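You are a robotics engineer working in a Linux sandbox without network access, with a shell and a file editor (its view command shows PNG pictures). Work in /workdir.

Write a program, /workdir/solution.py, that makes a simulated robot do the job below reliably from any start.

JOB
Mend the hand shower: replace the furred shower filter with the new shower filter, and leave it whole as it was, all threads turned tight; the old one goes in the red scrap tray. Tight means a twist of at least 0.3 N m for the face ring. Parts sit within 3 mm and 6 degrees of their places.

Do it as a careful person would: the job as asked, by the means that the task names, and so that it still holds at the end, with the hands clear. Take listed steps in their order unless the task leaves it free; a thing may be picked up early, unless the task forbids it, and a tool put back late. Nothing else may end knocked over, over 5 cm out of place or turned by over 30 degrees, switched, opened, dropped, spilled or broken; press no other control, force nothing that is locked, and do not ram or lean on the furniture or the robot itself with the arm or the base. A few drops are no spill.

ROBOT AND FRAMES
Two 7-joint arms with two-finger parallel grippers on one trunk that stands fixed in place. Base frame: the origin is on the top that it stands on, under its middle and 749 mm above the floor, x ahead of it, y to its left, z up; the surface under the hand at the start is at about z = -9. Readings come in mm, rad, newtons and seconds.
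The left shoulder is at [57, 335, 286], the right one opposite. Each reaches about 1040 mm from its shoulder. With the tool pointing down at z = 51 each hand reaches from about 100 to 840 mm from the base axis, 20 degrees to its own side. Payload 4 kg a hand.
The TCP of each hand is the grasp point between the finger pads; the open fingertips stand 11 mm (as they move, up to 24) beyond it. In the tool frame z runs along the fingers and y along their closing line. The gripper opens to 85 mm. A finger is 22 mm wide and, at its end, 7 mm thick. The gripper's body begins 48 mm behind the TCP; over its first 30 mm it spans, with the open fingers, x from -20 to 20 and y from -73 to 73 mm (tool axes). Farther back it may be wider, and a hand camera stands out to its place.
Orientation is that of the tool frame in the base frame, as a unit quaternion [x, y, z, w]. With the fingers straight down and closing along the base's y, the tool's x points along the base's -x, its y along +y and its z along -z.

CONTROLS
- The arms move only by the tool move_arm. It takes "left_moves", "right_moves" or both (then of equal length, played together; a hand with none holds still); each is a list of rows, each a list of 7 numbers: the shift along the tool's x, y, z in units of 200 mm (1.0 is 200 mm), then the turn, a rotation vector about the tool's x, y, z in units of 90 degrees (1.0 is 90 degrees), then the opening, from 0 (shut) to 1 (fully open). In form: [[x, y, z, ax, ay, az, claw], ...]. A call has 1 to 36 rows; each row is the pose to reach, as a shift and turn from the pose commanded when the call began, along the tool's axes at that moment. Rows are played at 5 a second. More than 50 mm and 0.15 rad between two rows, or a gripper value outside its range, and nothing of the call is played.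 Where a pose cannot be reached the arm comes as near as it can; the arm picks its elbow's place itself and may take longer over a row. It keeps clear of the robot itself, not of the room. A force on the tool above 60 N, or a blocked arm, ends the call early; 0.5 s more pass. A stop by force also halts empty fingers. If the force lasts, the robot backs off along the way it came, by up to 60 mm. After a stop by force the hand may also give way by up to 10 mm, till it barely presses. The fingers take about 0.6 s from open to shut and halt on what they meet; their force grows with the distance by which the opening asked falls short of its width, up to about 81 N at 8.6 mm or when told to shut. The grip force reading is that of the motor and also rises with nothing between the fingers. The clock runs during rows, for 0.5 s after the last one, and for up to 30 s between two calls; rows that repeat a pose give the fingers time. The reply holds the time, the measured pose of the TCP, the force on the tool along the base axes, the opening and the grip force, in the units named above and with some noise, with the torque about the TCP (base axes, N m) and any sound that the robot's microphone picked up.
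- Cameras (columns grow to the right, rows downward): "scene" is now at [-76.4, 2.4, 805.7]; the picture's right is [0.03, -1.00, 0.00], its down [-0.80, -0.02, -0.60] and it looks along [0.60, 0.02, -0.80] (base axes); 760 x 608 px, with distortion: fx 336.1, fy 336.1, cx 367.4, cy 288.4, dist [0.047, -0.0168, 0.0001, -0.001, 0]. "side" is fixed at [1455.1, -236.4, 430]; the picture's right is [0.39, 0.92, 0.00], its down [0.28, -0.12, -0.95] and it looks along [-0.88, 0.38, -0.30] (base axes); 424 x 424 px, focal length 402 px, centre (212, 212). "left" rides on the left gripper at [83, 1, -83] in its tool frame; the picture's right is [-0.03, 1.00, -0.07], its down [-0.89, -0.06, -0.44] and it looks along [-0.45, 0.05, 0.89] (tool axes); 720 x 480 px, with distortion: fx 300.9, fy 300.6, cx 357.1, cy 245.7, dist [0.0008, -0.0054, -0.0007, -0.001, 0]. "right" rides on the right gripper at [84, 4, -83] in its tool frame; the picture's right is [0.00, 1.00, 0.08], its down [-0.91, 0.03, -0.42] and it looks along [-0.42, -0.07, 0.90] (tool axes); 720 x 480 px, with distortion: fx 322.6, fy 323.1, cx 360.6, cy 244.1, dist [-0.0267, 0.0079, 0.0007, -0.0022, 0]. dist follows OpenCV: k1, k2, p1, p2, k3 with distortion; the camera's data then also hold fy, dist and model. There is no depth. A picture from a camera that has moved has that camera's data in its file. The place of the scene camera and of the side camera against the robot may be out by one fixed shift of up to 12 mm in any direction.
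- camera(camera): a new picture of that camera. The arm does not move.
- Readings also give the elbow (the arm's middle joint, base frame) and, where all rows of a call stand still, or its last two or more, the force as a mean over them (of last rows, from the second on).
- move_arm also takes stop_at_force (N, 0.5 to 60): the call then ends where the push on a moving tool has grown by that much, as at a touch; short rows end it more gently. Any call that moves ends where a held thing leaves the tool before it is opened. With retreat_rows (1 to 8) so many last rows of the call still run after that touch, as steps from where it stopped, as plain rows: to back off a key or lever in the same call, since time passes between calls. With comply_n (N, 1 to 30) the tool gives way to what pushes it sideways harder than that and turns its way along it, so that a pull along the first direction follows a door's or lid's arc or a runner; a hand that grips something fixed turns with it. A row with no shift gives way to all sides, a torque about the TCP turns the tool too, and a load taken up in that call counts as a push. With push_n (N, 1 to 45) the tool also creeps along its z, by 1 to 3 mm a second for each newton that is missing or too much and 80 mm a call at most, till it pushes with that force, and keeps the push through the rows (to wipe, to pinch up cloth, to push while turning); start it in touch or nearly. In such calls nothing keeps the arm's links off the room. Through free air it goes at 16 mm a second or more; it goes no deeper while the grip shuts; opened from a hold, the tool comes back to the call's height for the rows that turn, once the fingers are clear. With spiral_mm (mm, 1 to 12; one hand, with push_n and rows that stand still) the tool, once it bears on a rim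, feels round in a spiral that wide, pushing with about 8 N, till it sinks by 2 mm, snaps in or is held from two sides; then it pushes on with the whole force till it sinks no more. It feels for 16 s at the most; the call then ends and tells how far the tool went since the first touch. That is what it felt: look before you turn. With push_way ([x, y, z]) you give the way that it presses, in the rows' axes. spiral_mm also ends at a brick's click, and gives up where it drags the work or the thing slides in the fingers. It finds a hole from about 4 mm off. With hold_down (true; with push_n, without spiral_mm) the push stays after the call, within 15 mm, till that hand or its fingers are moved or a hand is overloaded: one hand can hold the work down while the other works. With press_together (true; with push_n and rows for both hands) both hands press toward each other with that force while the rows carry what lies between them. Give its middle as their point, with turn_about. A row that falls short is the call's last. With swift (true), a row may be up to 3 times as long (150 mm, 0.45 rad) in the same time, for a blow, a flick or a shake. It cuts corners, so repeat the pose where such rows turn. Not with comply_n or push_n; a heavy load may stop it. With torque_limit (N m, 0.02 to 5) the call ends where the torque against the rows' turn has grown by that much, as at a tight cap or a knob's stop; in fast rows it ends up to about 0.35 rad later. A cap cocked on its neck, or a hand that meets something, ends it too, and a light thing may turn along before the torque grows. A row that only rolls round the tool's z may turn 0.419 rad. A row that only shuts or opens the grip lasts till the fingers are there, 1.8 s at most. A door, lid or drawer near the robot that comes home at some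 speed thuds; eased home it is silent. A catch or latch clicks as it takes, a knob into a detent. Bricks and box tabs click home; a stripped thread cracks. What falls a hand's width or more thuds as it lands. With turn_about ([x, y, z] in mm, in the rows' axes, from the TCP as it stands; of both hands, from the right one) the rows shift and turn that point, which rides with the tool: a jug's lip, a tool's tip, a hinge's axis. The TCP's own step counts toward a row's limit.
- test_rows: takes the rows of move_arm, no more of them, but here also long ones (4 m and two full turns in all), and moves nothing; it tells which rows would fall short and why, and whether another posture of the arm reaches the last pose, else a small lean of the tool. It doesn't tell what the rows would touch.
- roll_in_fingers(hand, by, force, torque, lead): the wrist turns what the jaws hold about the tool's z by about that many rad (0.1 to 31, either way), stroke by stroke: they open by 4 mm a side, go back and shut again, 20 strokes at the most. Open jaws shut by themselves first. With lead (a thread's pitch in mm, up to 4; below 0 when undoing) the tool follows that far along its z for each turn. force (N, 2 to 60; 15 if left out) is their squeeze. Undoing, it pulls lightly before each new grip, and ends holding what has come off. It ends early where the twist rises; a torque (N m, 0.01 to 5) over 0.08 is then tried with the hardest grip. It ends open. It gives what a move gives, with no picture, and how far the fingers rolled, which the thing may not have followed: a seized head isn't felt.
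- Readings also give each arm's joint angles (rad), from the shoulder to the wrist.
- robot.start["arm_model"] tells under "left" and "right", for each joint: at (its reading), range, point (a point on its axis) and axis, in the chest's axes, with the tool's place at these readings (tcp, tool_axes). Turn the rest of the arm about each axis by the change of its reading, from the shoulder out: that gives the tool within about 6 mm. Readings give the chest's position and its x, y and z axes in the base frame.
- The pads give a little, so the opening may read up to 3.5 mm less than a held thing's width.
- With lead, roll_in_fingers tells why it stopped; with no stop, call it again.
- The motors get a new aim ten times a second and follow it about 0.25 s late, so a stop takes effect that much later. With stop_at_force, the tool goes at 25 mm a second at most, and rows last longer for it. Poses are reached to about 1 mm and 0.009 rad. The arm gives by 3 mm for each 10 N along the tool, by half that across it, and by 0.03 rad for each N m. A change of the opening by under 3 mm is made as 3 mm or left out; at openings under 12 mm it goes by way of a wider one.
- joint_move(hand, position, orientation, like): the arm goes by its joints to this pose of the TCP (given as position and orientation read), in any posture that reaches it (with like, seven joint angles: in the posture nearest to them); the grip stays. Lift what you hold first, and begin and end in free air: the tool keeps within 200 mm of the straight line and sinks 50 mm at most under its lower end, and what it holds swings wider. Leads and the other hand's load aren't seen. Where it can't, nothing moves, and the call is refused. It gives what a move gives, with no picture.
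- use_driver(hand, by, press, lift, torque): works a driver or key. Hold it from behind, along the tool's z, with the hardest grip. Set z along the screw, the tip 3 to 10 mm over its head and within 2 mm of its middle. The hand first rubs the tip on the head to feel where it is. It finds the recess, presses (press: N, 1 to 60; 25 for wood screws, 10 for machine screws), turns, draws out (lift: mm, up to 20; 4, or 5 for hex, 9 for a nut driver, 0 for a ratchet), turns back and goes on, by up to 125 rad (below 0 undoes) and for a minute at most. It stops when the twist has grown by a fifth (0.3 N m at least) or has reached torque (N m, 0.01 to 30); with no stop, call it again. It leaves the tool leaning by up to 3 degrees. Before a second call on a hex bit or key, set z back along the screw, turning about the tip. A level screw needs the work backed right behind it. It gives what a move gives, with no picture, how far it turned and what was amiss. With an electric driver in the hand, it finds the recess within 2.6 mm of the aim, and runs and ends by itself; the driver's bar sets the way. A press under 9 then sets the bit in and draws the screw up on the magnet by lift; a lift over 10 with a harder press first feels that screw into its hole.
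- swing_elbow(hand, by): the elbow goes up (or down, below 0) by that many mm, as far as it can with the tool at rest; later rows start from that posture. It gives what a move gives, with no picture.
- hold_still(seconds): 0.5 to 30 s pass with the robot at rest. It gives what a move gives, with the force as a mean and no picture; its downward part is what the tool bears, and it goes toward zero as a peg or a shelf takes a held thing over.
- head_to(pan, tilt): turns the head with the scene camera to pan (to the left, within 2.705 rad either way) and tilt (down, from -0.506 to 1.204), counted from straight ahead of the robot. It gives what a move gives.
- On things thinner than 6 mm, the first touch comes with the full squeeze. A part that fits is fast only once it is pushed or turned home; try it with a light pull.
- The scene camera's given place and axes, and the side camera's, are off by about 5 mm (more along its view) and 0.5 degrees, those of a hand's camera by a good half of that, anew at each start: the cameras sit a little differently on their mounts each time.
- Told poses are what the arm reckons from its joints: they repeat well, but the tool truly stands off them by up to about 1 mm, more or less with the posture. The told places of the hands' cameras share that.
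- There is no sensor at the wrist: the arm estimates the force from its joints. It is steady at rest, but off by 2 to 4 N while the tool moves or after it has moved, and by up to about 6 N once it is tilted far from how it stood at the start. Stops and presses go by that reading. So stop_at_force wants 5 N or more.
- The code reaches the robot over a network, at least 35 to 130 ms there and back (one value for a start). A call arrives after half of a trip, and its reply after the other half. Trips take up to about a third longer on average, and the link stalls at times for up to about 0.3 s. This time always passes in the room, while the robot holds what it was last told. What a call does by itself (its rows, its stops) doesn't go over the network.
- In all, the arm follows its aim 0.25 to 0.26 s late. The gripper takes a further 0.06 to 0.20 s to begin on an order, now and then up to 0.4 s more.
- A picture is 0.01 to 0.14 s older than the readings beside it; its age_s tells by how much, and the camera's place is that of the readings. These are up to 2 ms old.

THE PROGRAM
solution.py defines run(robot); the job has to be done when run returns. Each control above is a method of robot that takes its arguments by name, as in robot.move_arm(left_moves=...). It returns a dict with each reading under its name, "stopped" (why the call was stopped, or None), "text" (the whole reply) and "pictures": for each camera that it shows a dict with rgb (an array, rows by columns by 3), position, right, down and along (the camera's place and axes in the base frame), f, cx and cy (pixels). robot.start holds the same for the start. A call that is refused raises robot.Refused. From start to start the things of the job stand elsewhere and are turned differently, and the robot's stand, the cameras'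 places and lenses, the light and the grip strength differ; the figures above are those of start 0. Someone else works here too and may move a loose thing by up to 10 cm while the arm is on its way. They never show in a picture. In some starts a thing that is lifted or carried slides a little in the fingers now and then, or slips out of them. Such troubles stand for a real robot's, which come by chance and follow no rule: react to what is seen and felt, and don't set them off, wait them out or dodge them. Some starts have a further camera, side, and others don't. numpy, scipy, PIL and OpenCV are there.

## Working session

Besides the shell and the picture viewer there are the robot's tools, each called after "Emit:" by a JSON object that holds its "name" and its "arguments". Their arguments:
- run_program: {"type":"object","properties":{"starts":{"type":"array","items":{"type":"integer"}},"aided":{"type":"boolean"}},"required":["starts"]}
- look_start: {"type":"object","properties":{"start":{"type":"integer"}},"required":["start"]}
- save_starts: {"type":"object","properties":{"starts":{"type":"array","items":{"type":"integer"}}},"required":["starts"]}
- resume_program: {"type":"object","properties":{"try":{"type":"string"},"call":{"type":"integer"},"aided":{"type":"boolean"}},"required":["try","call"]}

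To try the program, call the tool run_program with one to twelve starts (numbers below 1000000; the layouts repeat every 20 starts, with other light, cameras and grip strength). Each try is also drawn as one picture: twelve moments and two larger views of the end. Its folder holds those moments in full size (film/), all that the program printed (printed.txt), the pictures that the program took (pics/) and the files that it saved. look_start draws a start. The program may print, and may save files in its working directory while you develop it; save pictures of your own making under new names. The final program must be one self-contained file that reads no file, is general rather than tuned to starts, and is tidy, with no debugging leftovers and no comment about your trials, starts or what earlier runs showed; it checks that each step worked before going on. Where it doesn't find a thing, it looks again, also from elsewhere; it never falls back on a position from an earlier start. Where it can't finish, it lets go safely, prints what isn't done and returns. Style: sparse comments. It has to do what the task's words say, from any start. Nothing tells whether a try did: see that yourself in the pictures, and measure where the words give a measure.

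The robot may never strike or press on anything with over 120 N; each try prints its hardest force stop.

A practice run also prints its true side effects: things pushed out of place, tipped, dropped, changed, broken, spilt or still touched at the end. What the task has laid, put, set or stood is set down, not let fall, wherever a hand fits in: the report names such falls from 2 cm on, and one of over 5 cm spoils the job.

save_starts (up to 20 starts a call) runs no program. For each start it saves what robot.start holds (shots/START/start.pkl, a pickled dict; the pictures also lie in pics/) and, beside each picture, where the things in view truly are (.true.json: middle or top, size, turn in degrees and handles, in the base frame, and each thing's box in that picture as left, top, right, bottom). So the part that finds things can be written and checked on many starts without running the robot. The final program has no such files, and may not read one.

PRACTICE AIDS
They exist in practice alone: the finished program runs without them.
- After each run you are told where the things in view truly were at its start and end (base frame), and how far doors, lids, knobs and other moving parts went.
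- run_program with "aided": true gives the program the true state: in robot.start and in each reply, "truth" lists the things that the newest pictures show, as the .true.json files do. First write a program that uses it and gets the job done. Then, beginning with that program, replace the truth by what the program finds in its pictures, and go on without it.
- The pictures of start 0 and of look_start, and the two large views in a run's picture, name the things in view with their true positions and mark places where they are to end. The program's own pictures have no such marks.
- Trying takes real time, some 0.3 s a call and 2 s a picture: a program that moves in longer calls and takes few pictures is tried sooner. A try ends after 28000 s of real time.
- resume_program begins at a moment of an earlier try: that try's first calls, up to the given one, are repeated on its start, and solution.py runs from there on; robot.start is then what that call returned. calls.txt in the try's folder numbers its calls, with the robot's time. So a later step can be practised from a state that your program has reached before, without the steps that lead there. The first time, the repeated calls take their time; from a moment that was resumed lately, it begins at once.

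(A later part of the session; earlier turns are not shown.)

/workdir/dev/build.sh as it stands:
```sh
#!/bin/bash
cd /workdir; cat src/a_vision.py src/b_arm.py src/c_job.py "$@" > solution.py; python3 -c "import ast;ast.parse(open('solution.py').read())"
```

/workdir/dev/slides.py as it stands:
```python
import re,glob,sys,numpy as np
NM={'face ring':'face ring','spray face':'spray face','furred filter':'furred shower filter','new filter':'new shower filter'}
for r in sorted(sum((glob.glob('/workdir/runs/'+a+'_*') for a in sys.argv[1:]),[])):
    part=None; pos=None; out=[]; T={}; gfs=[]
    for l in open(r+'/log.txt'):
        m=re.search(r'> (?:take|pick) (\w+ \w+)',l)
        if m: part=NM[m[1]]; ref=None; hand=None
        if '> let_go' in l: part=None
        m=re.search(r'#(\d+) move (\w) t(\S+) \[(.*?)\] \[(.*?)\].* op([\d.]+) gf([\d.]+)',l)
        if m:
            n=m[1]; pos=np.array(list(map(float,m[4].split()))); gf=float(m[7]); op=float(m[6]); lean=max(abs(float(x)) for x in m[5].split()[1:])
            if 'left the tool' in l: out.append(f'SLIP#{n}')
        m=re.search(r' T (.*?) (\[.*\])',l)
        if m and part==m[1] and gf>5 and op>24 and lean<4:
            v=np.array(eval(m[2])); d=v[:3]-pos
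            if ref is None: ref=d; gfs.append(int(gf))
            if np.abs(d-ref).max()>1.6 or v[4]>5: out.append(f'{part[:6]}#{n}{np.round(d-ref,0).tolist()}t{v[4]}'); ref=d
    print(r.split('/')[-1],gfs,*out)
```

```bash
cd /workdir && sed -n 421,900p src/c_job.py; cat dev/log.py
```

```text
            found = find_fallen(list(arm.circle(at(part.top, self.hover + 40))), at(part.top, self.board), 130,
                                part.rims, lambda points: self.open_space(points, part))
            if not found:
                break
            middle, axis = found
            part.top, part.lost, part.fell = middle + part.height / 2 * UP, True, True
            if part is self.old and self.scrapped(part):
                return Sight(part.top)
            if part in (self.old, self.new):
                # A filter's ends are alike: its top is the upper one, or the one that is easier to lean over.
                axis = max(axis, -axis, key=lambda end: 200 * end[2] + min(apart(middle + 90 * end, self.head), 80)
                           - apart(middle + 20 * end, arm.shoulder))
            if axis[2] > 0.98 and abs(part.top[2] - part.height - self.board) < 3.5:
                return self.look_over(part, at(middle, self.board + part.height))
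            self.stand_up(part, middle, axis)
        return None

    def stand_up(self, part, middle, axis):
        """Grip a fallen part across its slope, and lay it flat on a free place."""
        arm, overturned = self.worker, axis[2] < -0.42
        self.spot = self.free_spot()
        upper = -axis if overturned else axis
        slope, yaw = np.arccos(upper[2]), heading(-upper)
        if slope < 0.17:
            slope, yaw = 0.0, self.grip_yaw(part, self.along)
        leans = np.linspace(min(slope, MOST_LEAN), 0, 9)[:, None] * np.cross(unit(yaw), UP)
        lean = next((lean for lean in leans if arm.reaches(middle + 100 * turn(lean) @ UP, lean)), leans[-1])
        slope -= np.linalg.norm(lean)
        back = turn(lean) @ UP
        goal = middle + (tip_length(part.width) - 4) * back
        arm.asked = part.width + 16
        arm.go(goal + 60 * back + 70 * UP, yaw, lean)
        arm.settle(goal + 60 * back, yaw, lean)
        arm.feel(goal, 8, 4)
        if arm.position[2] > goal[2] + 6 or not any(
                arm.squeeze(width, 45) for width in (2 * part.rims[:, 1].max(), part.width)):
            raise Mishap(f"the fallen {part.name} could not be gripped")
        self.lift(part, middle + part.height / 2 * upper)
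        arm.rise(self.hover + 20, 15)
        if overturned and slope < 0.1:
            self.turn_over(part)
            return
        # Once it slopes by less than about 0.6 rad, a part sinks onto its foot by itself.
        yaw = heading(arm.rest - self.spot)
        lean = min(slope, np.clip(slope - 0.6, MOST_LEAN, 0.85)) * np.cross(UP, unit(yaw))
        arm.go(at(self.spot, self.hover + 20), yaw, lean, 25)
        self.lower()
        self.let_go()

    def turn_over(self, part):
        """Pass the load to the other hand, which takes it from the other side and sets it down."""
        giver, taker = self.worker, self.helper
        across = taker.side * unit(PI / 2)
        lean = PI / 2 * np.cross(UP, across)
        giver.go(MEETING, PI, step=25)
        giver.go(MEETING, lean=-lean, spin=0.0)
        top = self.load_top + part.height * across
        taker.asked = part.width + 16
        taker.go(top + 200 * across, heading(across))
        taker.go(top + 100 * across, lean=lean, spin=0.0)
        taker.settle(top + 45 * across, heading(across), lean)
        if taker.feel(top + part.hold * across, 12, 4) or not taker.squeeze(part.width, 32):
            taker.fingers(part.width + 16)
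            taker.park()
            raise Mishap(f"the {part.name} could not be passed to the other hand")
        self.let_go()
        taker.load, self.in_hand = part, taker.axes.T @ (top - taker.position)
        giver.go(MEETING - 200 * across, lean=-lean, spin=0.0)
        giver.park()
        taker.go(at(self.spot, self.hover + 20), step=25, spin=0.0)
        self.set_aside()
        taker.park()

    # The thread

    def grip_ring(self, roll, raised, force):
        """Take hold of the ring on the head, with the last joint wound to roll."""
        arm, ring = self.worker, self.ring
        z = ring.seat + raised + ring.hold
        arm.fingers(ring.width + 14)
        arm.go(at(self.head, max(arm.position[2], z)), spin=arm.side * (arm.roll - roll))
        sight = self.see(self.face, arm.look(), self.head, 6)
        if not sight:
            raise Mishap("the spray face is not seen on the head")
        self.head = at(sight.top, self.head[2])
        if arm.position[2] > z + 5 and arm.feel(at(self.head, z), 8, 4):
            raise Mishap("the fingers do not get down beside the face ring")
        arm.settle(at(self.head, z), arm.yaw)
        if not arm.squeeze(ring.width, force):
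            raise Mishap("the face ring could not be gripped")

    def unscrew(self):
        arm = self.worker
        for stroke in range(5):
            self.grip_ring(arm.side * 1.55, min(stroke * LEAD / 2, RING_LOOSE), 45)
            if arm.screw(-3.1, LEAD, 0.2, torque_limit=2.5):
                raise Mishap("the face ring does not turn")
        self.let_go()
        self.ring.top = self.laid_on(self.ring)

    def pull_tight(self):
        """Turn the ring on in small steps; tell whether it held the final twist."""
        arm = self.worker
        self.grip_ring(0.0, 0.0, 55)
        slack = arm.twist()
        for _ in range(40):
            arm.screw(0.012, LEAD, 0.012)
            if arm.twist() - slack > FINAL_TWIST:
                return True
        return False

    def screw_on(self, raised):
        arm = self.worker
        for stroke in range(9):
            self.grip_ring(-arm.side * 1.55, max(raised - stroke * LEAD / 2, 0.5), 20)
            arm.play([(0.6 * UP, 0 * UP)])
            if (arm.screw(3.1, LEAD, 0.14, torque_limit=0.45) or stroke == 8) and self.pull_tight():
                self.let_go()
                return
        raise Mishap("the face ring does not take its thread")

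    def press(self, part, opening, force):
        """Press on a part on the head with the fingertips; tell how far it stands above its seat."""
        arm = self.worker
        goal = at(self.head, part.seat + tip_length(opening))
        arm.go(at(self.head, self.hover - 10), self.along)
        arm.fingers(opening)
        arm.settle(goal + 13 * UP, self.along)
        felt = arm.feel(goal - (2 + 0.4 * force) * UP, force, 1.5)
        proud = arm.position[2] - goal[2]
        arm.rise(self.hover - 10)
        return proud if felt else np.inf

    # The steps

    def remove(self, part):
        sight = self.locate(part)
        if self.on_head(part):
            if part is self.ring:
                self.unscrew()
            self.take(part, sight)
            self.set_aside()
            if not self.look_over(part, part.top):
                raise Mishap(f"the {part.name} does not lie where it was put")

    def scrap(self, part):
        arm, sight = self.worker, self.locate(part)
        if self.scrapped(part):
            return
        self.take(part, sight)
        if self.handle_held:
            side = np.sign((self.tray.top - self.head) @ unit(self.along + PI / 2))
            self.carry(self.beside_head(-75, 75 * side, 0), self.along)
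            self.release_handle()
        for _ in range(6):
            back = turn(arm.lean_to_reach(self.tray.top + 50 * UP)) @ UP
            self.carry(self.tray.top + (part.hold + part.height / 2) * back, self.along)
            self.follow_tray()
            if apart(self.tray.top, self.load_top) < 12:
                self.lower()
                low = arm.position[2]
                self.follow_tray()
                if apart(self.tray.top, self.load_top) < 22 and arm.position[2] < low + 1:
                    break
        else:
            raise Mishap(f"the {part.name} does not get into the scrap tray")
        self.let_go()
        if not self.look_over(part, at(part.top, self.level(TRAY_FLOOR) + part.height)) or not self.scrapped(part):
            raise Mishap(f"the {part.name} is not seen in the scrap tray")

    def insert(self, part):
        """Set the load onto the head, the way round that its fellow sat."""
        arm = self.worker
        self.carry(self.head, self.along)
        view, top = arm.look(), self.load_top
        sight = clearest(self.see(part, view, top + slide * UP, 3.5) for slide in (0, -5, 5))
        if not sight or sight.tilt > 0.06:
            raise Mishap(f"the {part.name} has slid in the fingers")
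        top = view.origin + (sight.top - view.origin) * apart(top, view.origin) / apart(sight.top, view.origin)
        self.in_hand = arm.axes.T @ (top - arm.position)
        yaw = arm.yaw
        if part is self.face:
            yaw += wrap(self.face_yaw - sight.yaw, PI / 3)
        elif part is self.new:
            yaw += wrap(self.along - sight.yaw, PI / 2)
        goal = self.laid_on(part) - attitude(yaw) @ self.in_hand
        stops = [goal + (z + part.height - self.laid_on(part)[2]) * UP
                 for z in (part.clear + 5, self.level(NECK_TOP) + 4)]
        arm.go(stops[0], yaw, 0 * UP, 10)
        arm.settle(stops[0], yaw)
        if part is not self.new and not arm.feel(stops[1], 8, 2):
            arm.settle(stops[1], yaw)
        arm.feel(goal - 9 * UP, 6, 1.5)
        if part is self.ring:
            arm.wiggle(0.5)
        for radius in (0.8, 1.5, 2.3):
            if arm.position[2] > goal[2] + 2:
                arm.wiggle(radius)
        if arm.position[2] > goal[2] + 6:
            raise Mishap(f"the {part.name} does not go into its place")
        self.let_go()
        part.top = self.laid_on(part)

    def straighten_face(self):
        """Turn the spray face back if the ring has dragged it round."""
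        arm, face = self.worker, self.face
        for _ in range(2):
            askew = wrap(self.find_head(face).yaw - self.face_yaw, PI / 3)
            if abs(askew) < 0.06:
                return
            goal = at(self.head, face.seat + tip_length(face.width) - 4)
            arm.fingers(face.width + 8)
            arm.settle(goal + 10 * UP, self.along + askew)
            arm.feel(goal, 6)
            if arm.squeeze(face.width, 20):
                arm.screw(askew, 0.0, 0.05, torque_limit=0.3)
            self.let_go()
            self.screw_on(0.0)

    def sits_well(self, part):
        if part is self.new:
            self.find_head(part)
            return any(abs(self.press(part, 12, force)) < 1.5 for force in (10, 25, 42))
        if part is self.face:
            sight = self.look_over(part, part.top)
            return bool(sight) and self.on_head(part) and abs(sight.top[2] - part.seat) < 1.5 and sight.tilt < 0.04
        sight = self.find_head(self.face)
        if sight.top[2] > self.face.seat + 0.5 or sight.tilt > 0.025:
            self.press(self.face, 15, 15)
        self.screw_on(RING_LOOSE)
        self.straighten_face()
        part.top = at(self.head, part.seat)
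        return abs(self.press(part, self.face.width + 4.5, 7)) < 1.5

    def fit(self, part):
        sight = self.locate(part)
        if self.on_head(part):
            if self.sits_well(part):
                return
            if part is self.ring:
                self.unscrew()
        else:
            self.find_head({self.face: self.new, self.ring: self.face}.get(part))
            sight = self.locate(part)
        self.take(part, sight)
        self.insert(part)
        if not self.sits_well(part):
            raise Mishap(f"the {part.name} does not sit in its place")

    def persist(self, step, part):
        for tries_left in range(6, -1, -1):
            try:
                return step(part)
            except Mishap:
                if not tries_left:
                    raise
                self.stand_back()


def run(robot):
    job = Job(robot)
    steps = [("take the face ring off", job.remove, job.ring),
             ("take the spray face off", job.remove, job.face),
             ("put the furred filter in the scrap tray", job.scrap, job.old),
             ("put the new filter in", job.fit, job.new),
             ("put the spray face back", job.fit, job.face),
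             ("screw the face ring on tight", job.fit, job.ring)]
    try:
        job.survey()
        while steps:
            job.persist(*steps[0][1:])
            steps.pop(0)
        print("The hand shower is mended.")
    except (Failed, robot.Refused) as trouble:
        print(f"Stopped: {trouble}. Not done: {'; '.join(step[0] for step in steps)}.")
    for leave in (job.stand_back, job.worker.park):
        with suppress(Failed, robot.Refused):
            leave()


# ---- development logging (not part of the final program)
import functools as _ft, traceback as _tb
import warnings; warnings.filterwarnings('ignore', 'Gimbal')
_LOG = open('log.txt', 'w'); _ST = {'n': 0, 'truth': {}, 'depth': 0}
def _w(*a): print('  ' * _ST['depth'], *a, file=_LOG, flush=True)
def _f(x):
    if isinstance(x, Sight): return f"S({np.round(x.top,1).tolist()} yaw {np.degrees(x.yaw):.1f} tilt {np.degrees(x.tilt):.1f} sc {x.score:.2f})"
    if isinstance(x, Part): return x.name
    if isinstance(x, View): return 'view'
    if isinstance(x, np.ndarray): return str(np.round(x, 1).tolist()) if x.size < 8 else 'array'
    if isinstance(x, float): return f"{x:.2f}"
    if isinstance(x, tuple): return '(' + ', '.join(map(_f, x)) + ')'
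    if isinstance(x, list): return f'list{len(x)}'
    return str(x)
class _Robot:
    def __init__(s, robot): s._r = robot; s.start = robot.start; s.Refused = robot.Refused
    def __getattr__(s, name):
        fn = getattr(s._r, name)
        def call(**kw):
            r = fn(**kw); _ST['n'] += 1
            if name == 'camera':
                p = r['pictures'][kw['camera']]
                _w(f"#{_ST['n']} camera {kw['camera']} {_f(p['position'])}")
            elif 'clock' in r:
                h = _ST['h'] = 'left' if 'left_moves' in kw else 'right' if 'right_moves' in kw else _ST.get('h', 'left')
                e = Rotation.from_matrix(Rotation.from_quat(r[h + '_orientation']).as_matrix() @ DOWN).as_euler('ZYX', degrees=True)
                x = [l[:110] for l in r['text'].split('\n') if not l.startswith(('left_', 'right_', 'left j', 'right j', 'chest', 'head', 'clock'))]
                _w(f"#{_ST['n']} {name[:4]} {h[0]} t{r['clock']} {r[h+'_position']} {_f(e)} F{r[h+'_ft_force']} Tz{r[h+'_wrist_torque'][2]} op{r[h+'_opening']} gf{r[h+'_gripper_force']} q{np.round(r[h+'_joint angles'],1).tolist()} el{np.round(r[h+'_elbow']).astype(int).tolist()}".replace(', ', ' '), *x)
            for o in r.get('truth', []):
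                if 'centre' in o:
                    v = np.array(o['centre'] + [o['yaw'], o['tilt']]); old = _ST['truth'].get(o['name'])
                    if old is None or abs(v - old).max() > (0.5 if name == 'camera' else 1.5):
                        _ST['truth'][o['name']] = v; _w('      T', o['name'], v.astype(int).tolist())
            return {k: v for k, v in r.items() if k != 'truth'}
        return call
def _trace(name, fn):
    @_ft.wraps(fn)
    def g(self, *a, **k):
        quiet = name in ('see', 'calibrate')
        if not quiet: _w('>', name, *map(_f, a))
        if name in ('remove', 'scrap', 'fit'):
            import pickle
            st = {k: v for k, v in vars(self).items() if k in ('head', 'along', 'board', 'scale', 'face_yaw', 'handle_held')}
            st.update(tray=vars(self.tray), parts=[vars(p) for p in self.parts], hand=self.worker.hand, arms=[(x.asked, x.mount, x.stiffness) for x in self.arms], step=(name, a[0].name))
            pickle.dump(st, open(f"state_{_ST['n']}.pkl", 'wb'))
        _ST['depth'] += 1
        try: r = fn(self, *a, **k)
        except Exception as e:
            _w('!', name, type(e).__name__, str(e)[:150])
            if name in ('remove', 'scrap', 'fit'): print('#%d' % _ST['n'], str(e)[:110])
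            raise
        finally: _ST['depth'] -= 1
        if name == 'follow_tray': _w('= tray', _f(self.tray))
        if name == 'find_head': _w('= head', _f(self.head))
        if name == 'calibrate': _w('= calibrate', np.round(self.worker.mount, 4).tolist(), _f(self.head), _f(np.degrees(self.face_yaw)), round(self.scale, 4))
        elif quiet: _w('=', name, *map(_f, a), '->', _f(r))
        elif r is not None: _w('<', name, _f(r))
        return r
    return g
import inspect as _in
for _n, _fn in list(vars(Job).items()):
    if _in.isfunction(_fn) and not _in.isgeneratorfunction(_fn) and _n not in ('__init__', 'level', 'beside_head', 'from_cradle', 'room', 'laid_on', 'on_head', 'open_space', 'persist'):
        setattr(Job, _n, _trace(_n, _fn))
_run = run
def run(robot):
    try: _run(_Robot(robot))
    except Exception: print(_tb.format_exc()[-900:])
```

```bash
cd /workdir && cp -r src bak/src_033 && dev/build.sh dev/log.py && ls && wc -l solution.py
```

```text
bak
dev
pics
runs
shots
solution.py
src
start0
v
1322 solution.py
```

Emit:
{"name": "run_program", "arguments": {"starts": [52,53,54,55,56,57,58,59,60,61,62,63]}}

```text
start 52: the program ran to its end; ended at 508 s after 356 calls; force stops 0; side effects: none; picture: runs/039_start52/film.png
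truly, at the start (base frame, mm): new shower filter middle [502.0, 130.0, 11.0], turned -32.0 degrees; spray face middle [550.0, 42.0, 54.0], turned 8.0 degrees; face ring middle [550.0, 42.0, 46.0], turned 8.0 degrees; red scrap tray top [785.0, 179.0, 4.0], turned -6.0 degrees; hand shower body middle [626.0, 52.0, 29.0], turned 8.0 degrees; shower repair board middle [574.0, 85.0, 15.0], turned 8.0 degrees
truly, at the end (base frame, mm): new shower filter middle [549.0, 41.0, 47.0], turned -81.0 degrees; spray face middle [549.0, 42.0, 54.0], turned 7.0 degrees; face ring middle [549.0, 42.0, 46.0], turned 24.0 degrees; furred shower filter middle [786.0, 181.0, 15.0], turned 22.0 degrees; red scrap tray top [785.0, 179.0, 4.0], turned -6.0 degrees
#237 the face ring is no longer where it was seen
The hand shower is mended.

start 53: the program ran to its end; ended at 548 s after 408 calls; force stops 0; side effects: none; picture: runs/039_start53/film.png
truly, at the start (base frame, mm): new shower filter middle [389.0, 11.0, 16.0], turned 79.0 degrees; spray face middle [473.0, -95.0, 58.0], turned -12.0 degrees; face ring middle [473.0, -95.0, 50.0], turned -12.0 degrees; red scrap tray top [748.0, -92.0, 9.0], turned -133.0 degrees; hand shower body middle [546.0, -111.0, 33.0], turned -12.0 degrees; shower repair board middle [509.0, -63.0, 20.0], turned -12.0 degrees; china tooth beaker middle [519.0, 237.0, 42.0], turned -31.0 degrees; red scrap tray middle [748.0, -92.0, 17.0], turned -133.0 degrees
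truly, at the end (base frame, mm): new shower filter middle [473.0, -95.0, 51.0], turned 76.0 degrees; spray face middle [472.0, -95.0, 58.0], turned -15.0 degrees; face ring middle [472.0, -94.0, 50.0], turned 135.0 degrees; furred shower filter middle [748.0, -98.0, 20.0], turned 6.0 degrees; red scrap tray top [749.0, -92.0, 9.0], turned -133.0 degrees; china tooth beaker middle [519.0, 237.0, 42.0], turned -31.0 degrees; hand shower body middle [545.0, -111.0, 33.0], turned -13.0 degrees
The hand shower is mended.

start 54: the program ran to its end; ended at 497 s after 343 calls; force stops 0; side effects: none; picture: runs/039_start54/film.png
truly, at the start (base frame, mm): new shower filter middle [461.0, -57.0, 12.0], turned 145.0 degrees; spray face middle [502.0, -156.0, 55.0], turned -11.0 degrees; face ring middle [502.0, -156.0, 46.0], turned -11.0 degrees; red scrap tray top [789.0, -126.0, 5.0], turned 75.0 degrees; shampoo dispenser bottle middle [574.0, 160.0, 58.0], turned -21.0 degrees; wrapped toilet roll middle [459.0, -428.0, 43.0], turned -27.0 degrees; china tooth beaker middle [630.0, -474.0, 38.0], turned 120.0 degrees; hand shower body middle [576.0, -170.0, 29.0], turned -11.0 degrees; shower repair board middle [538.0, -123.0, 16.0], turned -11.0 degrees; hand shower leaflet middle [900.0, 105.0, 126.0], turned -13.0 degrees; red scrap tray middle [789.0, -126.0, 11.0], turned 75.0 degrees
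truly, at the end (base frame, mm): new shower filter middle [501.0, -154.0, 47.0], turned 168.0 degrees; spray face middle [502.0, -154.0, 55.0], turned -11.0 degrees; face ring middle [501.0, -155.0, 46.0], turned -101.0 degrees; furred shower filter middle [788.0, -127.0, 15.0], turned 5.0 degrees; red scrap tray top [789.0, -126.0, 5.0], turned 75.0 degrees; wrapped toilet roll middle [459.0, -428.0, 43.0], turned -27.0 degrees; china tooth beaker middle [630.0, -474.0, 38.0], turned 120.0 degrees; shampoo dispenser bottle middle [574.0, 160.0, 58.0], turned -21.0 degrees; hand shower body middle [576.0, -169.0, 29.0], turned -11.0 degrees; shower repair board middle [538.0, -123.0, 16.0], turned -11.0 degrees
The hand shower is mended.

start 55: the program ran to its end; ended at 503 s after 342 calls; force stops 0; side effects: none; picture: runs/039_start55/film.png
truly, at the start (base frame, mm): new shower filter middle [250.0, -21.0, 13.0], turned -125.0 degrees; spray face middle [421.0, 4.0, 54.0], turned 11.0 degrees; face ring middle [421.0, 4.0, 46.0], turned 11.0 degrees; red scrap tray top [634.0, 125.0, 7.0], turned 170.0 degrees; bin liner roll middle [326.0, 325.0, 80.0], turned 108.0 degrees; hand shower body middle [492.0, 17.0, 30.0], turned 11.0 degrees; shower repair board middle [442.0, 46.0, 17.0], turned 11.0 degrees; red scrap tray middle [634.0, 125.0, 13.0], turned 170.0 degrees; hand shower leaflet middle [705.0, 383.0, 128.0], turned 10.0 degrees
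truly, at the end (base frame, mm): new shower filter middle [420.0, 3.0, 47.0], turned -168.0 degrees; spray face middle [420.0, 4.0, 54.0], turned 11.0 degrees; face ring middle [420.0, 4.0, 46.0], turned 112.0 degrees; furred shower filter middle [636.0, 122.0, 17.0], turned 26.0 degrees; red scrap tray top [634.0, 124.0, 7.0], turned 170.0 degrees; bin liner roll middle [326.0, 325.0, 80.0], turned 108.0 degrees; hand shower leaflet middle [705.0, 383.0, 128.0], turned 10.0 degrees; red scrap tray middle [634.0, 124.0, 13.0], turned 170.0 degrees
The hand shower is mended.

start 56: the program ran to its end; ended at 560 s after 369 calls; force stops 0; side effects: none; picture: runs/039_start56/film.png
truly, at the start (base frame, mm): new shower filter middle [345.0, 137.0, 13.0], turned 27.0 degrees; spray face middle [467.0, 89.0, 55.0], turned 14.0 degrees; face ring middle [467.0, 89.0, 47.0], turned 14.0 degrees; red scrap tray top [716.0, 211.0, 6.0], turned -44.0 degrees; hand shower body middle [540.0, 107.0, 30.0], turned 14.0 degrees; shower repair board middle [486.0, 134.0, 17.0], turned 14.0 degrees
truly, at the end (base frame, mm): new shower filter middle [467.0, 89.0, 48.0], turned 15.0 degrees; spray face middle [468.0, 90.0, 55.0], turned 13.0 degrees; face ring middle [467.0, 89.0, 47.0], turned 22.0 degrees; furred shower filter middle [717.0, 210.0, 17.0], turned 28.0 degrees; red scrap tray top [717.0, 211.0, 6.0], turned -44.0 degrees; hand shower leaflet middle [776.0, 491.0, 127.0], turned 14.0 degrees
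The hand shower is mended.

start 57: the program ran to its end; ended at 537 s after 353 calls; force stops 0; side effects: none; picture: runs/039_start57/film.png
truly, at the start (base frame, mm): new shower filter middle [520.0, 23.0, 17.0], turned -177.0 degrees; spray face middle [521.0, -84.0, 59.0], turned -12.0 degrees; face ring middle [521.0, -84.0, 50.0], turned -12.0 degrees; red scrap tray top [790.0, -31.0, 10.0], turned 177.0 degrees; sparkling water bottle middle [553.0, -374.0, 98.0], turned -153.0 degrees; hand shower body middle [594.0, -100.0, 34.0], turned -12.0 degrees; shower repair board middle [558.0, -52.0, 21.0], turned -12.0 degrees
truly, at the end (base frame, mm): new shower filter middle [520.0, -82.0, 51.0], turned 170.0 degrees; spray face middle [520.0, -82.0, 59.0], turned -13.0 degrees; face ring middle [520.0, -82.0, 50.0], turned 14.0 degrees; furred shower filter middle [790.0, -29.0, 21.0], turned 5.0 degrees; red scrap tray top [790.0, -31.0, 10.0], turned 177.0 degrees; sparkling water bottle middle [553.0, -374.0, 98.0], turned -153.0 degrees; hand shower body middle [593.0, -99.0, 34.0], turned -13.0 degrees
The hand shower is mended.

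start 58: the program ran to its end; ended at 483 s after 342 calls; force stops 0; side effects: none; picture: runs/039_start58/film.png
truly, at the start (base frame, mm): new shower filter middle [347.0, 75.0, 10.0], turned 166.0 degrees; spray face middle [443.0, 35.0, 52.0], turned 9.0 degrees; face ring middle [443.0, 35.0, 44.0], turned 9.0 degrees; red scrap tray top [701.0, 147.0, 3.0], turned -149.0 degrees; hand shower leaflet middle [712.0, 418.0, 124.0], turned 9.0 degrees; plastic water jug middle [356.0, 377.0, 51.0], turned -5.0 degrees; hand shower body middle [516.0, 47.0, 27.0], turned 9.0 degrees; shower repair board middle [465.0, 78.0, 14.0], turned 9.0 degrees; red scrap tray middle [701.0, 147.0, 10.0], turned -149.0 degrees
truly, at the end (base frame, mm): new shower filter middle [442.0, 35.0, 44.0], turned -171.0 degrees; spray face middle [442.0, 34.0, 52.0], turned 9.0 degrees; face ring middle [442.0, 35.0, 44.0], turned -68.0 degrees; furred shower filter middle [710.0, 140.0, 13.0], turned 25.0 degrees; red scrap tray top [701.0, 147.0, 3.0], turned -149.0 degrees; plastic water jug middle [356.0, 377.0, 51.0], turned -5.0 degrees; hand shower leaflet middle [712.0, 418.0, 124.0], turned 9.0 degrees
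The hand shower is mended.

start 59: the program ran to its end; ended at 529 s after 351 calls; force stops 0; side effects: none; picture: runs/039_start59/film.png
truly, at the start (base frame, mm): new shower filter middle [243.0, 70.0, 12.0], turned -160.0 degrees; spray face middle [441.0, 18.0, 55.0], turned 12.0 degrees; face ring middle [441.0, 18.0, 47.0], turned 12.0 degrees; red scrap tray top [680.0, 188.0, 5.0], turned -47.0 degrees; hand shower body middle [516.0, 34.0, 30.0], turned 12.0 degrees; descaler carton middle [635.0, -240.0, 56.0], turned 120.0 degrees; hand shower leaflet middle [659.0, 409.0, 126.0], turned 12.0 degrees; shower repair board middle [462.0, 63.0, 16.0], turned 12.0 degrees; red scrap tray middle [680.0, 188.0, 13.0], turned -47.0 degrees
truly, at the end (base frame, mm): new shower filter middle [442.0, 18.0, 48.0], turned -167.0 degrees; spray face middle [442.0, 19.0, 55.0], turned 9.0 degrees; face ring middle [442.0, 18.0, 47.0], turned 108.0 degrees; furred shower filter middle [682.0, 187.0, 16.0], turned 28.0 degrees; red scrap tray top [680.0, 188.0, 5.0], turned -47.0 degrees; descaler carton middle [635.0, -240.0, 56.0], turned 120.0 degrees; hand shower leaflet middle [659.0, 409.0, 126.0], turned 12.0 degrees
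The hand shower is mended.

start 60: the program ran to its end; ended at 512 s after 357 calls; force stops 0; side effects: none; picture: runs/039_start60/film.png
truly, at the start (base frame, mm): new shower filter middle [373.0, 60.0, 9.0], turned 153.0 degrees; spray face middle [515.0, 8.0, 49.0], turned 7.0 degrees; face ring middle [515.0, 8.0, 41.0], turned 7.0 degrees; red scrap tray top [736.0, 142.0, 3.0], turned -30.0 degrees; bin liner roll middle [448.0, 354.0, 76.0], turned 131.0 degrees; hand shower body middle [586.0, 17.0, 25.0], turned 7.0 degrees; shower repair board middle [538.0, 48.0, 12.0], turned 7.0 degrees; shampoo dispenser bottle middle [234.0, -332.0, 56.0], turned -19.0 degrees
truly, at the end (base frame, mm): new shower filter middle [515.0, 8.0, 42.0], turned -171.0 degrees; spray face middle [516.0, 8.0, 49.0], turned 8.0 degrees; face ring middle [516.0, 8.0, 41.0], turned -93.0 degrees; furred shower filter middle [737.0, 141.0, 13.0], turned 21.0 degrees; red scrap tray top [736.0, 141.0, 3.0], turned -30.0 degrees; bin liner roll middle [448.0, 354.0, 76.0], turned 131.0 degrees; shampoo dispenser bottle middle [234.0, -332.0, 56.0], turned -19.0 degrees; hand shower leaflet middle [814.0, 365.0, 124.0], turned 9.0 degrees
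The hand shower is mended.

start 61: the program ran to its end; ended at 492 s after 346 calls; force stops 0; side effects: none; picture: runs/039_start61/film.png
truly, at the start (base frame, mm): new shower filter middle [473.0, 273.0, 19.0], turned -133.0 degrees; spray face middle [331.0, 182.0, 62.0], turned -122.0 degrees; face ring middle [331.0, 182.0, 53.0], turned -122.0 degrees; red scrap tray top [275.0, -106.0, 12.0], turned 154.0 degrees; hand shower body middle [291.0, 117.0, 36.0], turned -122.0 degrees; shower repair board middle [349.0, 136.0, 23.0], turned -122.0 degrees; red scrap tray middle [275.0, -106.0, 19.0], turned 154.0 degrees; sparkling water bottle middle [641.0, 52.0, 100.0], turned -127.0 degrees; hand shower leaflet middle [458.0, -241.0, 133.0], turned -119.0 degrees
truly, at the end (base frame, mm): new shower filter middle [330.0, 181.0, 54.0], turned -122.0 degrees; spray face middle [331.0, 180.0, 62.0], turned -122.0 degrees; face ring middle [331.0, 181.0, 53.0], turned -33.0 degrees; furred shower filter middle [275.0, -106.0, 23.0], turned -107.0 degrees; red scrap tray top [275.0, -106.0, 12.0], turned 154.0 degrees; hand shower leaflet middle [458.0, -241.0, 133.0], turned -119.0 degrees; hand shower body middle [291.0, 116.0, 36.0], turned -122.0 degrees; shower repair board middle [349.0, 136.0, 23.0], turned -122.0 degrees; sparkling water bottle middle [641.0, 52.0, 100.0], turned -127.0 degrees
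The hand shower is mended.

start 62: the program ran to its end; ended at 499 s after 341 calls; force stops 0; side effects: none; picture: runs/039_start62/film.png
truly, at the start (base frame, mm): new shower filter middle [382.0, 33.0, 11.0], turned 72.0 degrees; spray face middle [485.0, -27.0, 52.0], turned 0.0 degrees; face ring middle [485.0, -27.0, 44.0], turned 0.0 degrees; red scrap tray top [713.0, 63.0, 4.0], turned 122.0 degrees; tonic bottle middle [441.0, 284.0, 68.0], turned 127.0 degrees; hand shower body middle [558.0, -27.0, 28.0], turned 0.0 degrees; shower repair board middle [513.0, 11.0, 15.0], turned 0.0 degrees; hand shower leaflet middle [806.0, 300.0, 126.0], turned 5.0 degrees; red scrap tray middle [713.0, 63.0, 11.0], turned 122.0 degrees
truly, at the end (base frame, mm): new shower filter middle [484.0, -28.0, 45.0], turned 91.0 degrees; spray face middle [484.0, -27.0, 52.0], turned -3.0 degrees; face ring middle [484.0, -27.0, 44.0], turned -68.0 degrees; furred shower filter middle [711.0, 62.0, 15.0], turned 15.0 degrees; red scrap tray top [713.0, 62.0, 4.0], turned 122.0 degrees; tonic bottle middle [441.0, 284.0, 68.0], turned 127.0 degrees; hand shower leaflet middle [806.0, 300.0, 126.0], turned 5.0 degrees
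The hand shower is mended.

start 63: the program ran to its end; ended at 584 s after 429 calls; force stops 0; side effects: none; picture: runs/039_start63/film.png
truly, at the start (base frame, mm): new shower filter middle [506.0, 139.0, 17.0], turned -141.0 degrees; spray face middle [514.0, 55.0, 58.0], turned 14.0 degrees; face ring middle [514.0, 55.0, 50.0], turned 14.0 degrees; red scrap tray top [721.0, 187.0, 11.0], turned -69.0 degrees; hand shower body middle [584.0, 72.0, 34.0], turned 14.0 degrees; shower repair board middle [532.0, 98.0, 21.0], turned 14.0 degrees; red scrap tray middle [721.0, 187.0, 18.0], turned -69.0 degrees; china tooth beaker middle [692.0, -154.0, 44.0], turned 14.0 degrees; hand shower leaflet middle [764.0, 448.0, 132.0], turned 11.0 degrees
truly, at the end (base frame, mm): new shower filter middle [514.0, 54.0, 51.0], turned -168.0 degrees; spray face middle [514.0, 55.0, 58.0], turned 13.0 degrees; face ring middle [514.0, 55.0, 50.0], turned 140.0 degrees; furred shower filter middle [719.0, 190.0, 21.0], turned 28.0 degrees; red scrap tray top [721.0, 187.0, 11.0], turned -69.0 degrees; hand shower leaflet middle [764.0, 448.0, 132.0], turned 11.0 degrees; china tooth beaker middle [692.0, -154.0, 44.0], turned 14.0 degrees; red scrap tray middle [721.0, 187.0, 18.0], turned -69.0 degrees; shower repair board middle [533.0, 98.0, 21.0], turned 14.0 degrees; hand shower body middle [584.0, 72.0, 34.0], turned 13.0 degrees
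#214 the spray face is no longer where it was seen
The hand shower is mended.
```

```bash
cd /workdir && python3 dev/ins.py '039' 2>&1 | tail -20; python3 dev/slides.py 039 2>&1 | tail -20; for s in 53 63; do echo == $s; grep -E '^\s*[>!]' runs/039_start$s/log.txt | awk '{$1=$1};1' | tr '\n' ';' | sed 's/> //g' | cut -c1-3800; echo; done
```

```text
039_start52 9.4 !4.9[-0.6,-0.1] 1.3 | ['8.3 tilt 0.2'] yaw0 7.94
039_start53 9.5 9.5 9.6 !0.8[-0.4,-0.7] 0.9 | ['-11.9 tilt 0.3'] yaw0 -11.99
039_start54 9.5 !0.1[-0.5,0.2] 0.0 | ['-10.8 tilt 0.1'] yaw0 -10.84
039_start55 8.9 !0.4[-0.3,0.3] 0.4 | ['12.4 tilt 0.4'] yaw0 11.17
039_start56 8.6 10.1 9.8 9.7 9.3 !1.3[-0.8,1.4] 1.0 | ['14.2 tilt 0.4'] yaw0 13.45
039_start57 9.3 9.3 9.5 9.5 9.1 !0.8[-0.8,-0.5] 0.7 | ['-12.4 tilt 0.2'] yaw0 -12.40
039_start58 8.5 8.9 8.8 8.9 !-0.4[-0.5,0.2] -0.5 | ['10.2 tilt 0.2'] yaw0 9.81
039_start59 9.6 9.8 10.9 9.5 11.0 !0.8[-1.1,0.1] 0.8 | ['12.9 tilt 0.3'] yaw0 12.66
039_start60 9.0 7.9 9.1 8.3 8.4 !-0.3[-0.4,0.1] -0.3 | ['8.8 tilt 1.5'] yaw0 7.10
039_start61 9.7 !1.0[-1.3,0.3] 1.0 | ['-2.2 tilt 0.2'] yaw0 -1.77
039_start62 10.2 !4.5[0.3,-0.3] 0.3 | ['-2.0 tilt 0.3'] yaw0 0.09
039_start63 8.4 8.3 8.6 !4.7[0.9,-1.0] 0.5 | ['7.4 tilt 0.2'] yaw0 13.53
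039_start52 []
039_start53 []
039_start54 []
039_start55 []
039_start56 []
039_start57 []
039_start58 []
039_start59 []
039_start60 []
039_start61 []
039_start62 []
039_start63 []
== 53
survey;measure;remove face ring;locate face ring;look_over face ring [473.3, -95.4, 58.9];unscrew;grip_ring -1.55 0.00 45;grip_ring -1.55 0.85 45;grip_ring -1.55 1.70 45;grip_ring -1.55 2.55 45;grip_ring -1.55 3.20 45;let_go;take face ring S([473.3, -94.6, 58.9] yaw 0.0 tilt 0.0 sc 0.72);hold_handle;free_spot;locate face ring;look_over face ring [472.7, -94.5, 62.1];grip_yaw face ring 0.00;lift face ring [472.5, -95.3, 62.1];set_aside;carry [360.2, -70.6, 5.9] -0.21;lower;let_go;look_over face ring [359.6, -70.1, 22.4];remove spray face;locate spray face;look_over spray face [473.3, -95.4, 67.5];take spray face S([472.3, -94.6, 68.0] yaw -12.2 tilt 0.4 sc 1.00);hold_handle;free_spot;locate spray face;look_over spray face [472.3, -94.6, 68.0];grip_yaw spray face -0.21;lift spray face [472.6, -95.5, 67.8];set_aside;carry [321.5, 60.3, 5.9] -0.21;lower;let_go;look_over spray face [321.9, 60.9, 22.7];scrap furred filter;locate furred filter;look_over furred filter [473.3, -95.4, 62.0];scrapped furred filter;take furred filter S([472.1, -94.9, 62.0] yaw -12.0 tilt 0.0 sc 0.70);hold_handle;free_spot;locate furred filter;look_over furred filter [472.1, -94.9, 62.0];grip_yaw furred filter -0.21;lift furred filter [473.0, -96.1, 62.0];carry [414.9, -5.5, 0.0] -0.21;release_handle;carry [745.2, -99.9, 43.7] -0.21;follow_tray;lower;follow_tray;let_go;look_over furred filter [747.5, -99.5, 31.3];scrapped furred filter;follow_tray;fit new filter;locate new filter;release_handle;search_board new filter;look_over new filter [389.2, 11.6, 27.3];find_head None;locate new filter;look_over new filter [389.1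, 11.2, 27.3];take new filter S([389.1, 11.3, 27.3] yaw -16.5 tilt 0.0 sc 0.84);grip_yaw new filter -0.29;lift new filter [389.9, 10.3, 27.3];insert new filter;carry [471.2, -94.9, 67.5] -0.21;let_go;sits_well new filter;find_head new filter;press new filter 12 10;fit spray face;locate spray face;look_over spray face [322.5, 61.0, 23.9];find_head new filter;locate spray face;look_over spray face [322.0, 60.9, 23.3];take spray face S([321.7, 61.1, 23.3] yaw -12.2 tilt 0.6 sc 1.00);grip_yaw spray face -0.21;lift spray face [321.7, 61.1, 23.1];insert spray face;carry [471.6, -94.3, 67.5] -0.21;let_go;sits_well spray face;look_over spray face [471.6, -94.3, 67.5];fit face ring;locate face ring;look_over face ring [359.5, -69.6, 22.4];find_head spray face;locate face ring;look_over face ring [359.8, -69.6, 22.4];take face ring S([359.8, -70.1, 22.4] yaw 0.0 tilt 0.0 sc 0.83);grip_yaw face ring 0.00;lift face ring [360.1, -70.4, 22.4];insert face ring;carry [471.6, -94.3, 67.5] -0.21;let_go;sits_well face ring;find_head spray face;screw_on 3.20;grip_ring 1.55 3.20 20;grip_ring 1.55 2.35 20;grip_ring 1.55 1.50 20;grip_ring 1.55 0.65 20;grip_ring 1.55 0.50 20;pull_tight;grip_ring 0.00 0.00 55;let_go;straighten_face;find_head spray face;press face ring 48.05 7;stand_back;release_handle;

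== 63
survey;measure;remove face ring;locate face ring;look_over face ring [513.8, 54.8, 58.2];unscrew;grip_ring 1.55 0.00 45;grip_ring 1.55 0.85 45;grip_ring 1.55 1.70 45;grip_ring 1.55 2.55 45;grip_ring 1.55 3.20 45;let_go;take face ring S([513.4, 54.6, 58.2] yaw 0.0 tilt 0.0 sc 0.71);hold_handle;free_spot;locate face ring;look_over face ring [513.8, 54.2, 61.4];grip_yaw face ring 0.00;lift face ring [512.6, 54.4, 61.4];set_aside;carry [406.8, 28.5, 6.9] 0.24;lower;let_go;look_over face ring [406.9, 28.6, 22.9];remove spray face;locate spray face;look_over spray face [513.8, 54.8, 66.6];take spray face S([513.0, 54.8, 66.3] yaw 13.8 tilt 0.1 sc 1.00);hold_handle;free_spot;locate spray face;look_over spray face [513.0, 54.8, 66.3];grip_yaw spray face 0.24;lift spray face [513.1, 54.0, 66.3];set_aside;carry [407.7, 131.5, 6.9] 0.24;lower;let_go;look_over spray face [408.1, 131.5, 23.2];scrap furred filter;locate furred filter;look_over furred filter [513.8, 54.8, 61.3];scrapped furred filter;take furred filter S([513.5, 54.4, 61.3] yaw 13.5 tilt 0.0 sc 0.76);hold_handle;free_spot;locate furred filter;look_over furred filter [513.5, 54.4, 61.3];grip_yaw furred filter 0.24;lift furred filter [513.5, 53.9, 61.3];carry [423.3, 109.6, 0.0] 0.24;release_handle;carry [717.8, 191.1, 43.7] 0.24;follow_tray;lower;follow_tray;let_go;look_over furred filter [718.1, 191.1, 31.5];scrapped furred filter;follow_tray;fit new filter;locate new filter;release_handle;search_board new filter;look_over new filter [505.8, 138.6, 27.6];find_head None;locate new filter;look_over new filter [505.6, 139.3, 27.6];take new filter S([505.5, 139.4, 27.6] yaw 39.4 tilt 0.0 sc 0.85);grip_yaw new filter 0.69;lift new filter [505.5, 138.4, 27.6];insert new filter;carry [512.3, 54.5, 66.6] 0.24;let_go;sits_well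 new filter;find_head new filter;press new filter 12 10;fit spray face;locate spray face;look_over spray face [408.2, 131.5, 23.2];find_head new filter;locate spray face;look_over spray face [408.3, 131.3, 23.3];take spray face S([408.3, 131.3, 23.3] yaw 13.3 tilt 0.2 sc 1.00);grip_yaw spray face 0.23;! take Mishap the spray face is no longer where it was seen;! fit Mishap the spray face is no longer where it was seen;stand_back;release_handle;fit spray face;locate spray face;look_over spray face [408.3, 131.3, 23.3];release_handle;search_board spray face;look_over spray face [477.2, 181.8, 24.5];find_head new filter;locate spray face;look_over spray face [477.4, 183.5, 23.3];take spray face S([477.3, 183.2, 22.9] yaw 16.0 tilt 0.2 sc 1.00);grip_yaw spray face 0.28;lift spray face [476.9, 183.7, 23.1];insert spray face;carry [514.2, 54.5, 66.6] 0.24;let_go;sits_well spray face;look_over spray face [514.2, 54.5, 66.6];fit face ring;locate face ring;look_over face ring [407.2, 28.0, 22.9];find_head spray face;locate face ring;look_over face ring [407.5, 28.3, 22.9];take face ring S([407.2, 28.2, 22.9] yaw 0.0 tilt 0.0 sc 0.82);grip_yaw face ring 0.00;lift face ring [406.5, 28.3, 22.9];insert face ring;carry [515.0, 54.6, 66.6] 0.24;let_go;sits_well face ring;find_head spray face;screw_on 3.20;grip_ring -1.55 3.20 20;grip_ring -1.55 2.35 20;grip_ring -1.55 1.50 20;grip_ring -1.55 0.65 20;grip_ring -1.55 0.50 20;pull_tight;grip_ring 0.00 0.00 55;let_go;straighten_face;find_head spray face;let_go;screw_on 0.00;grip_ring -1.55 0.50 20;pull_tight;grip_ring 0.00 0.00 55;let_go;find_head spray face;press face ring 46.69 7;stand_back;release_handle;
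```

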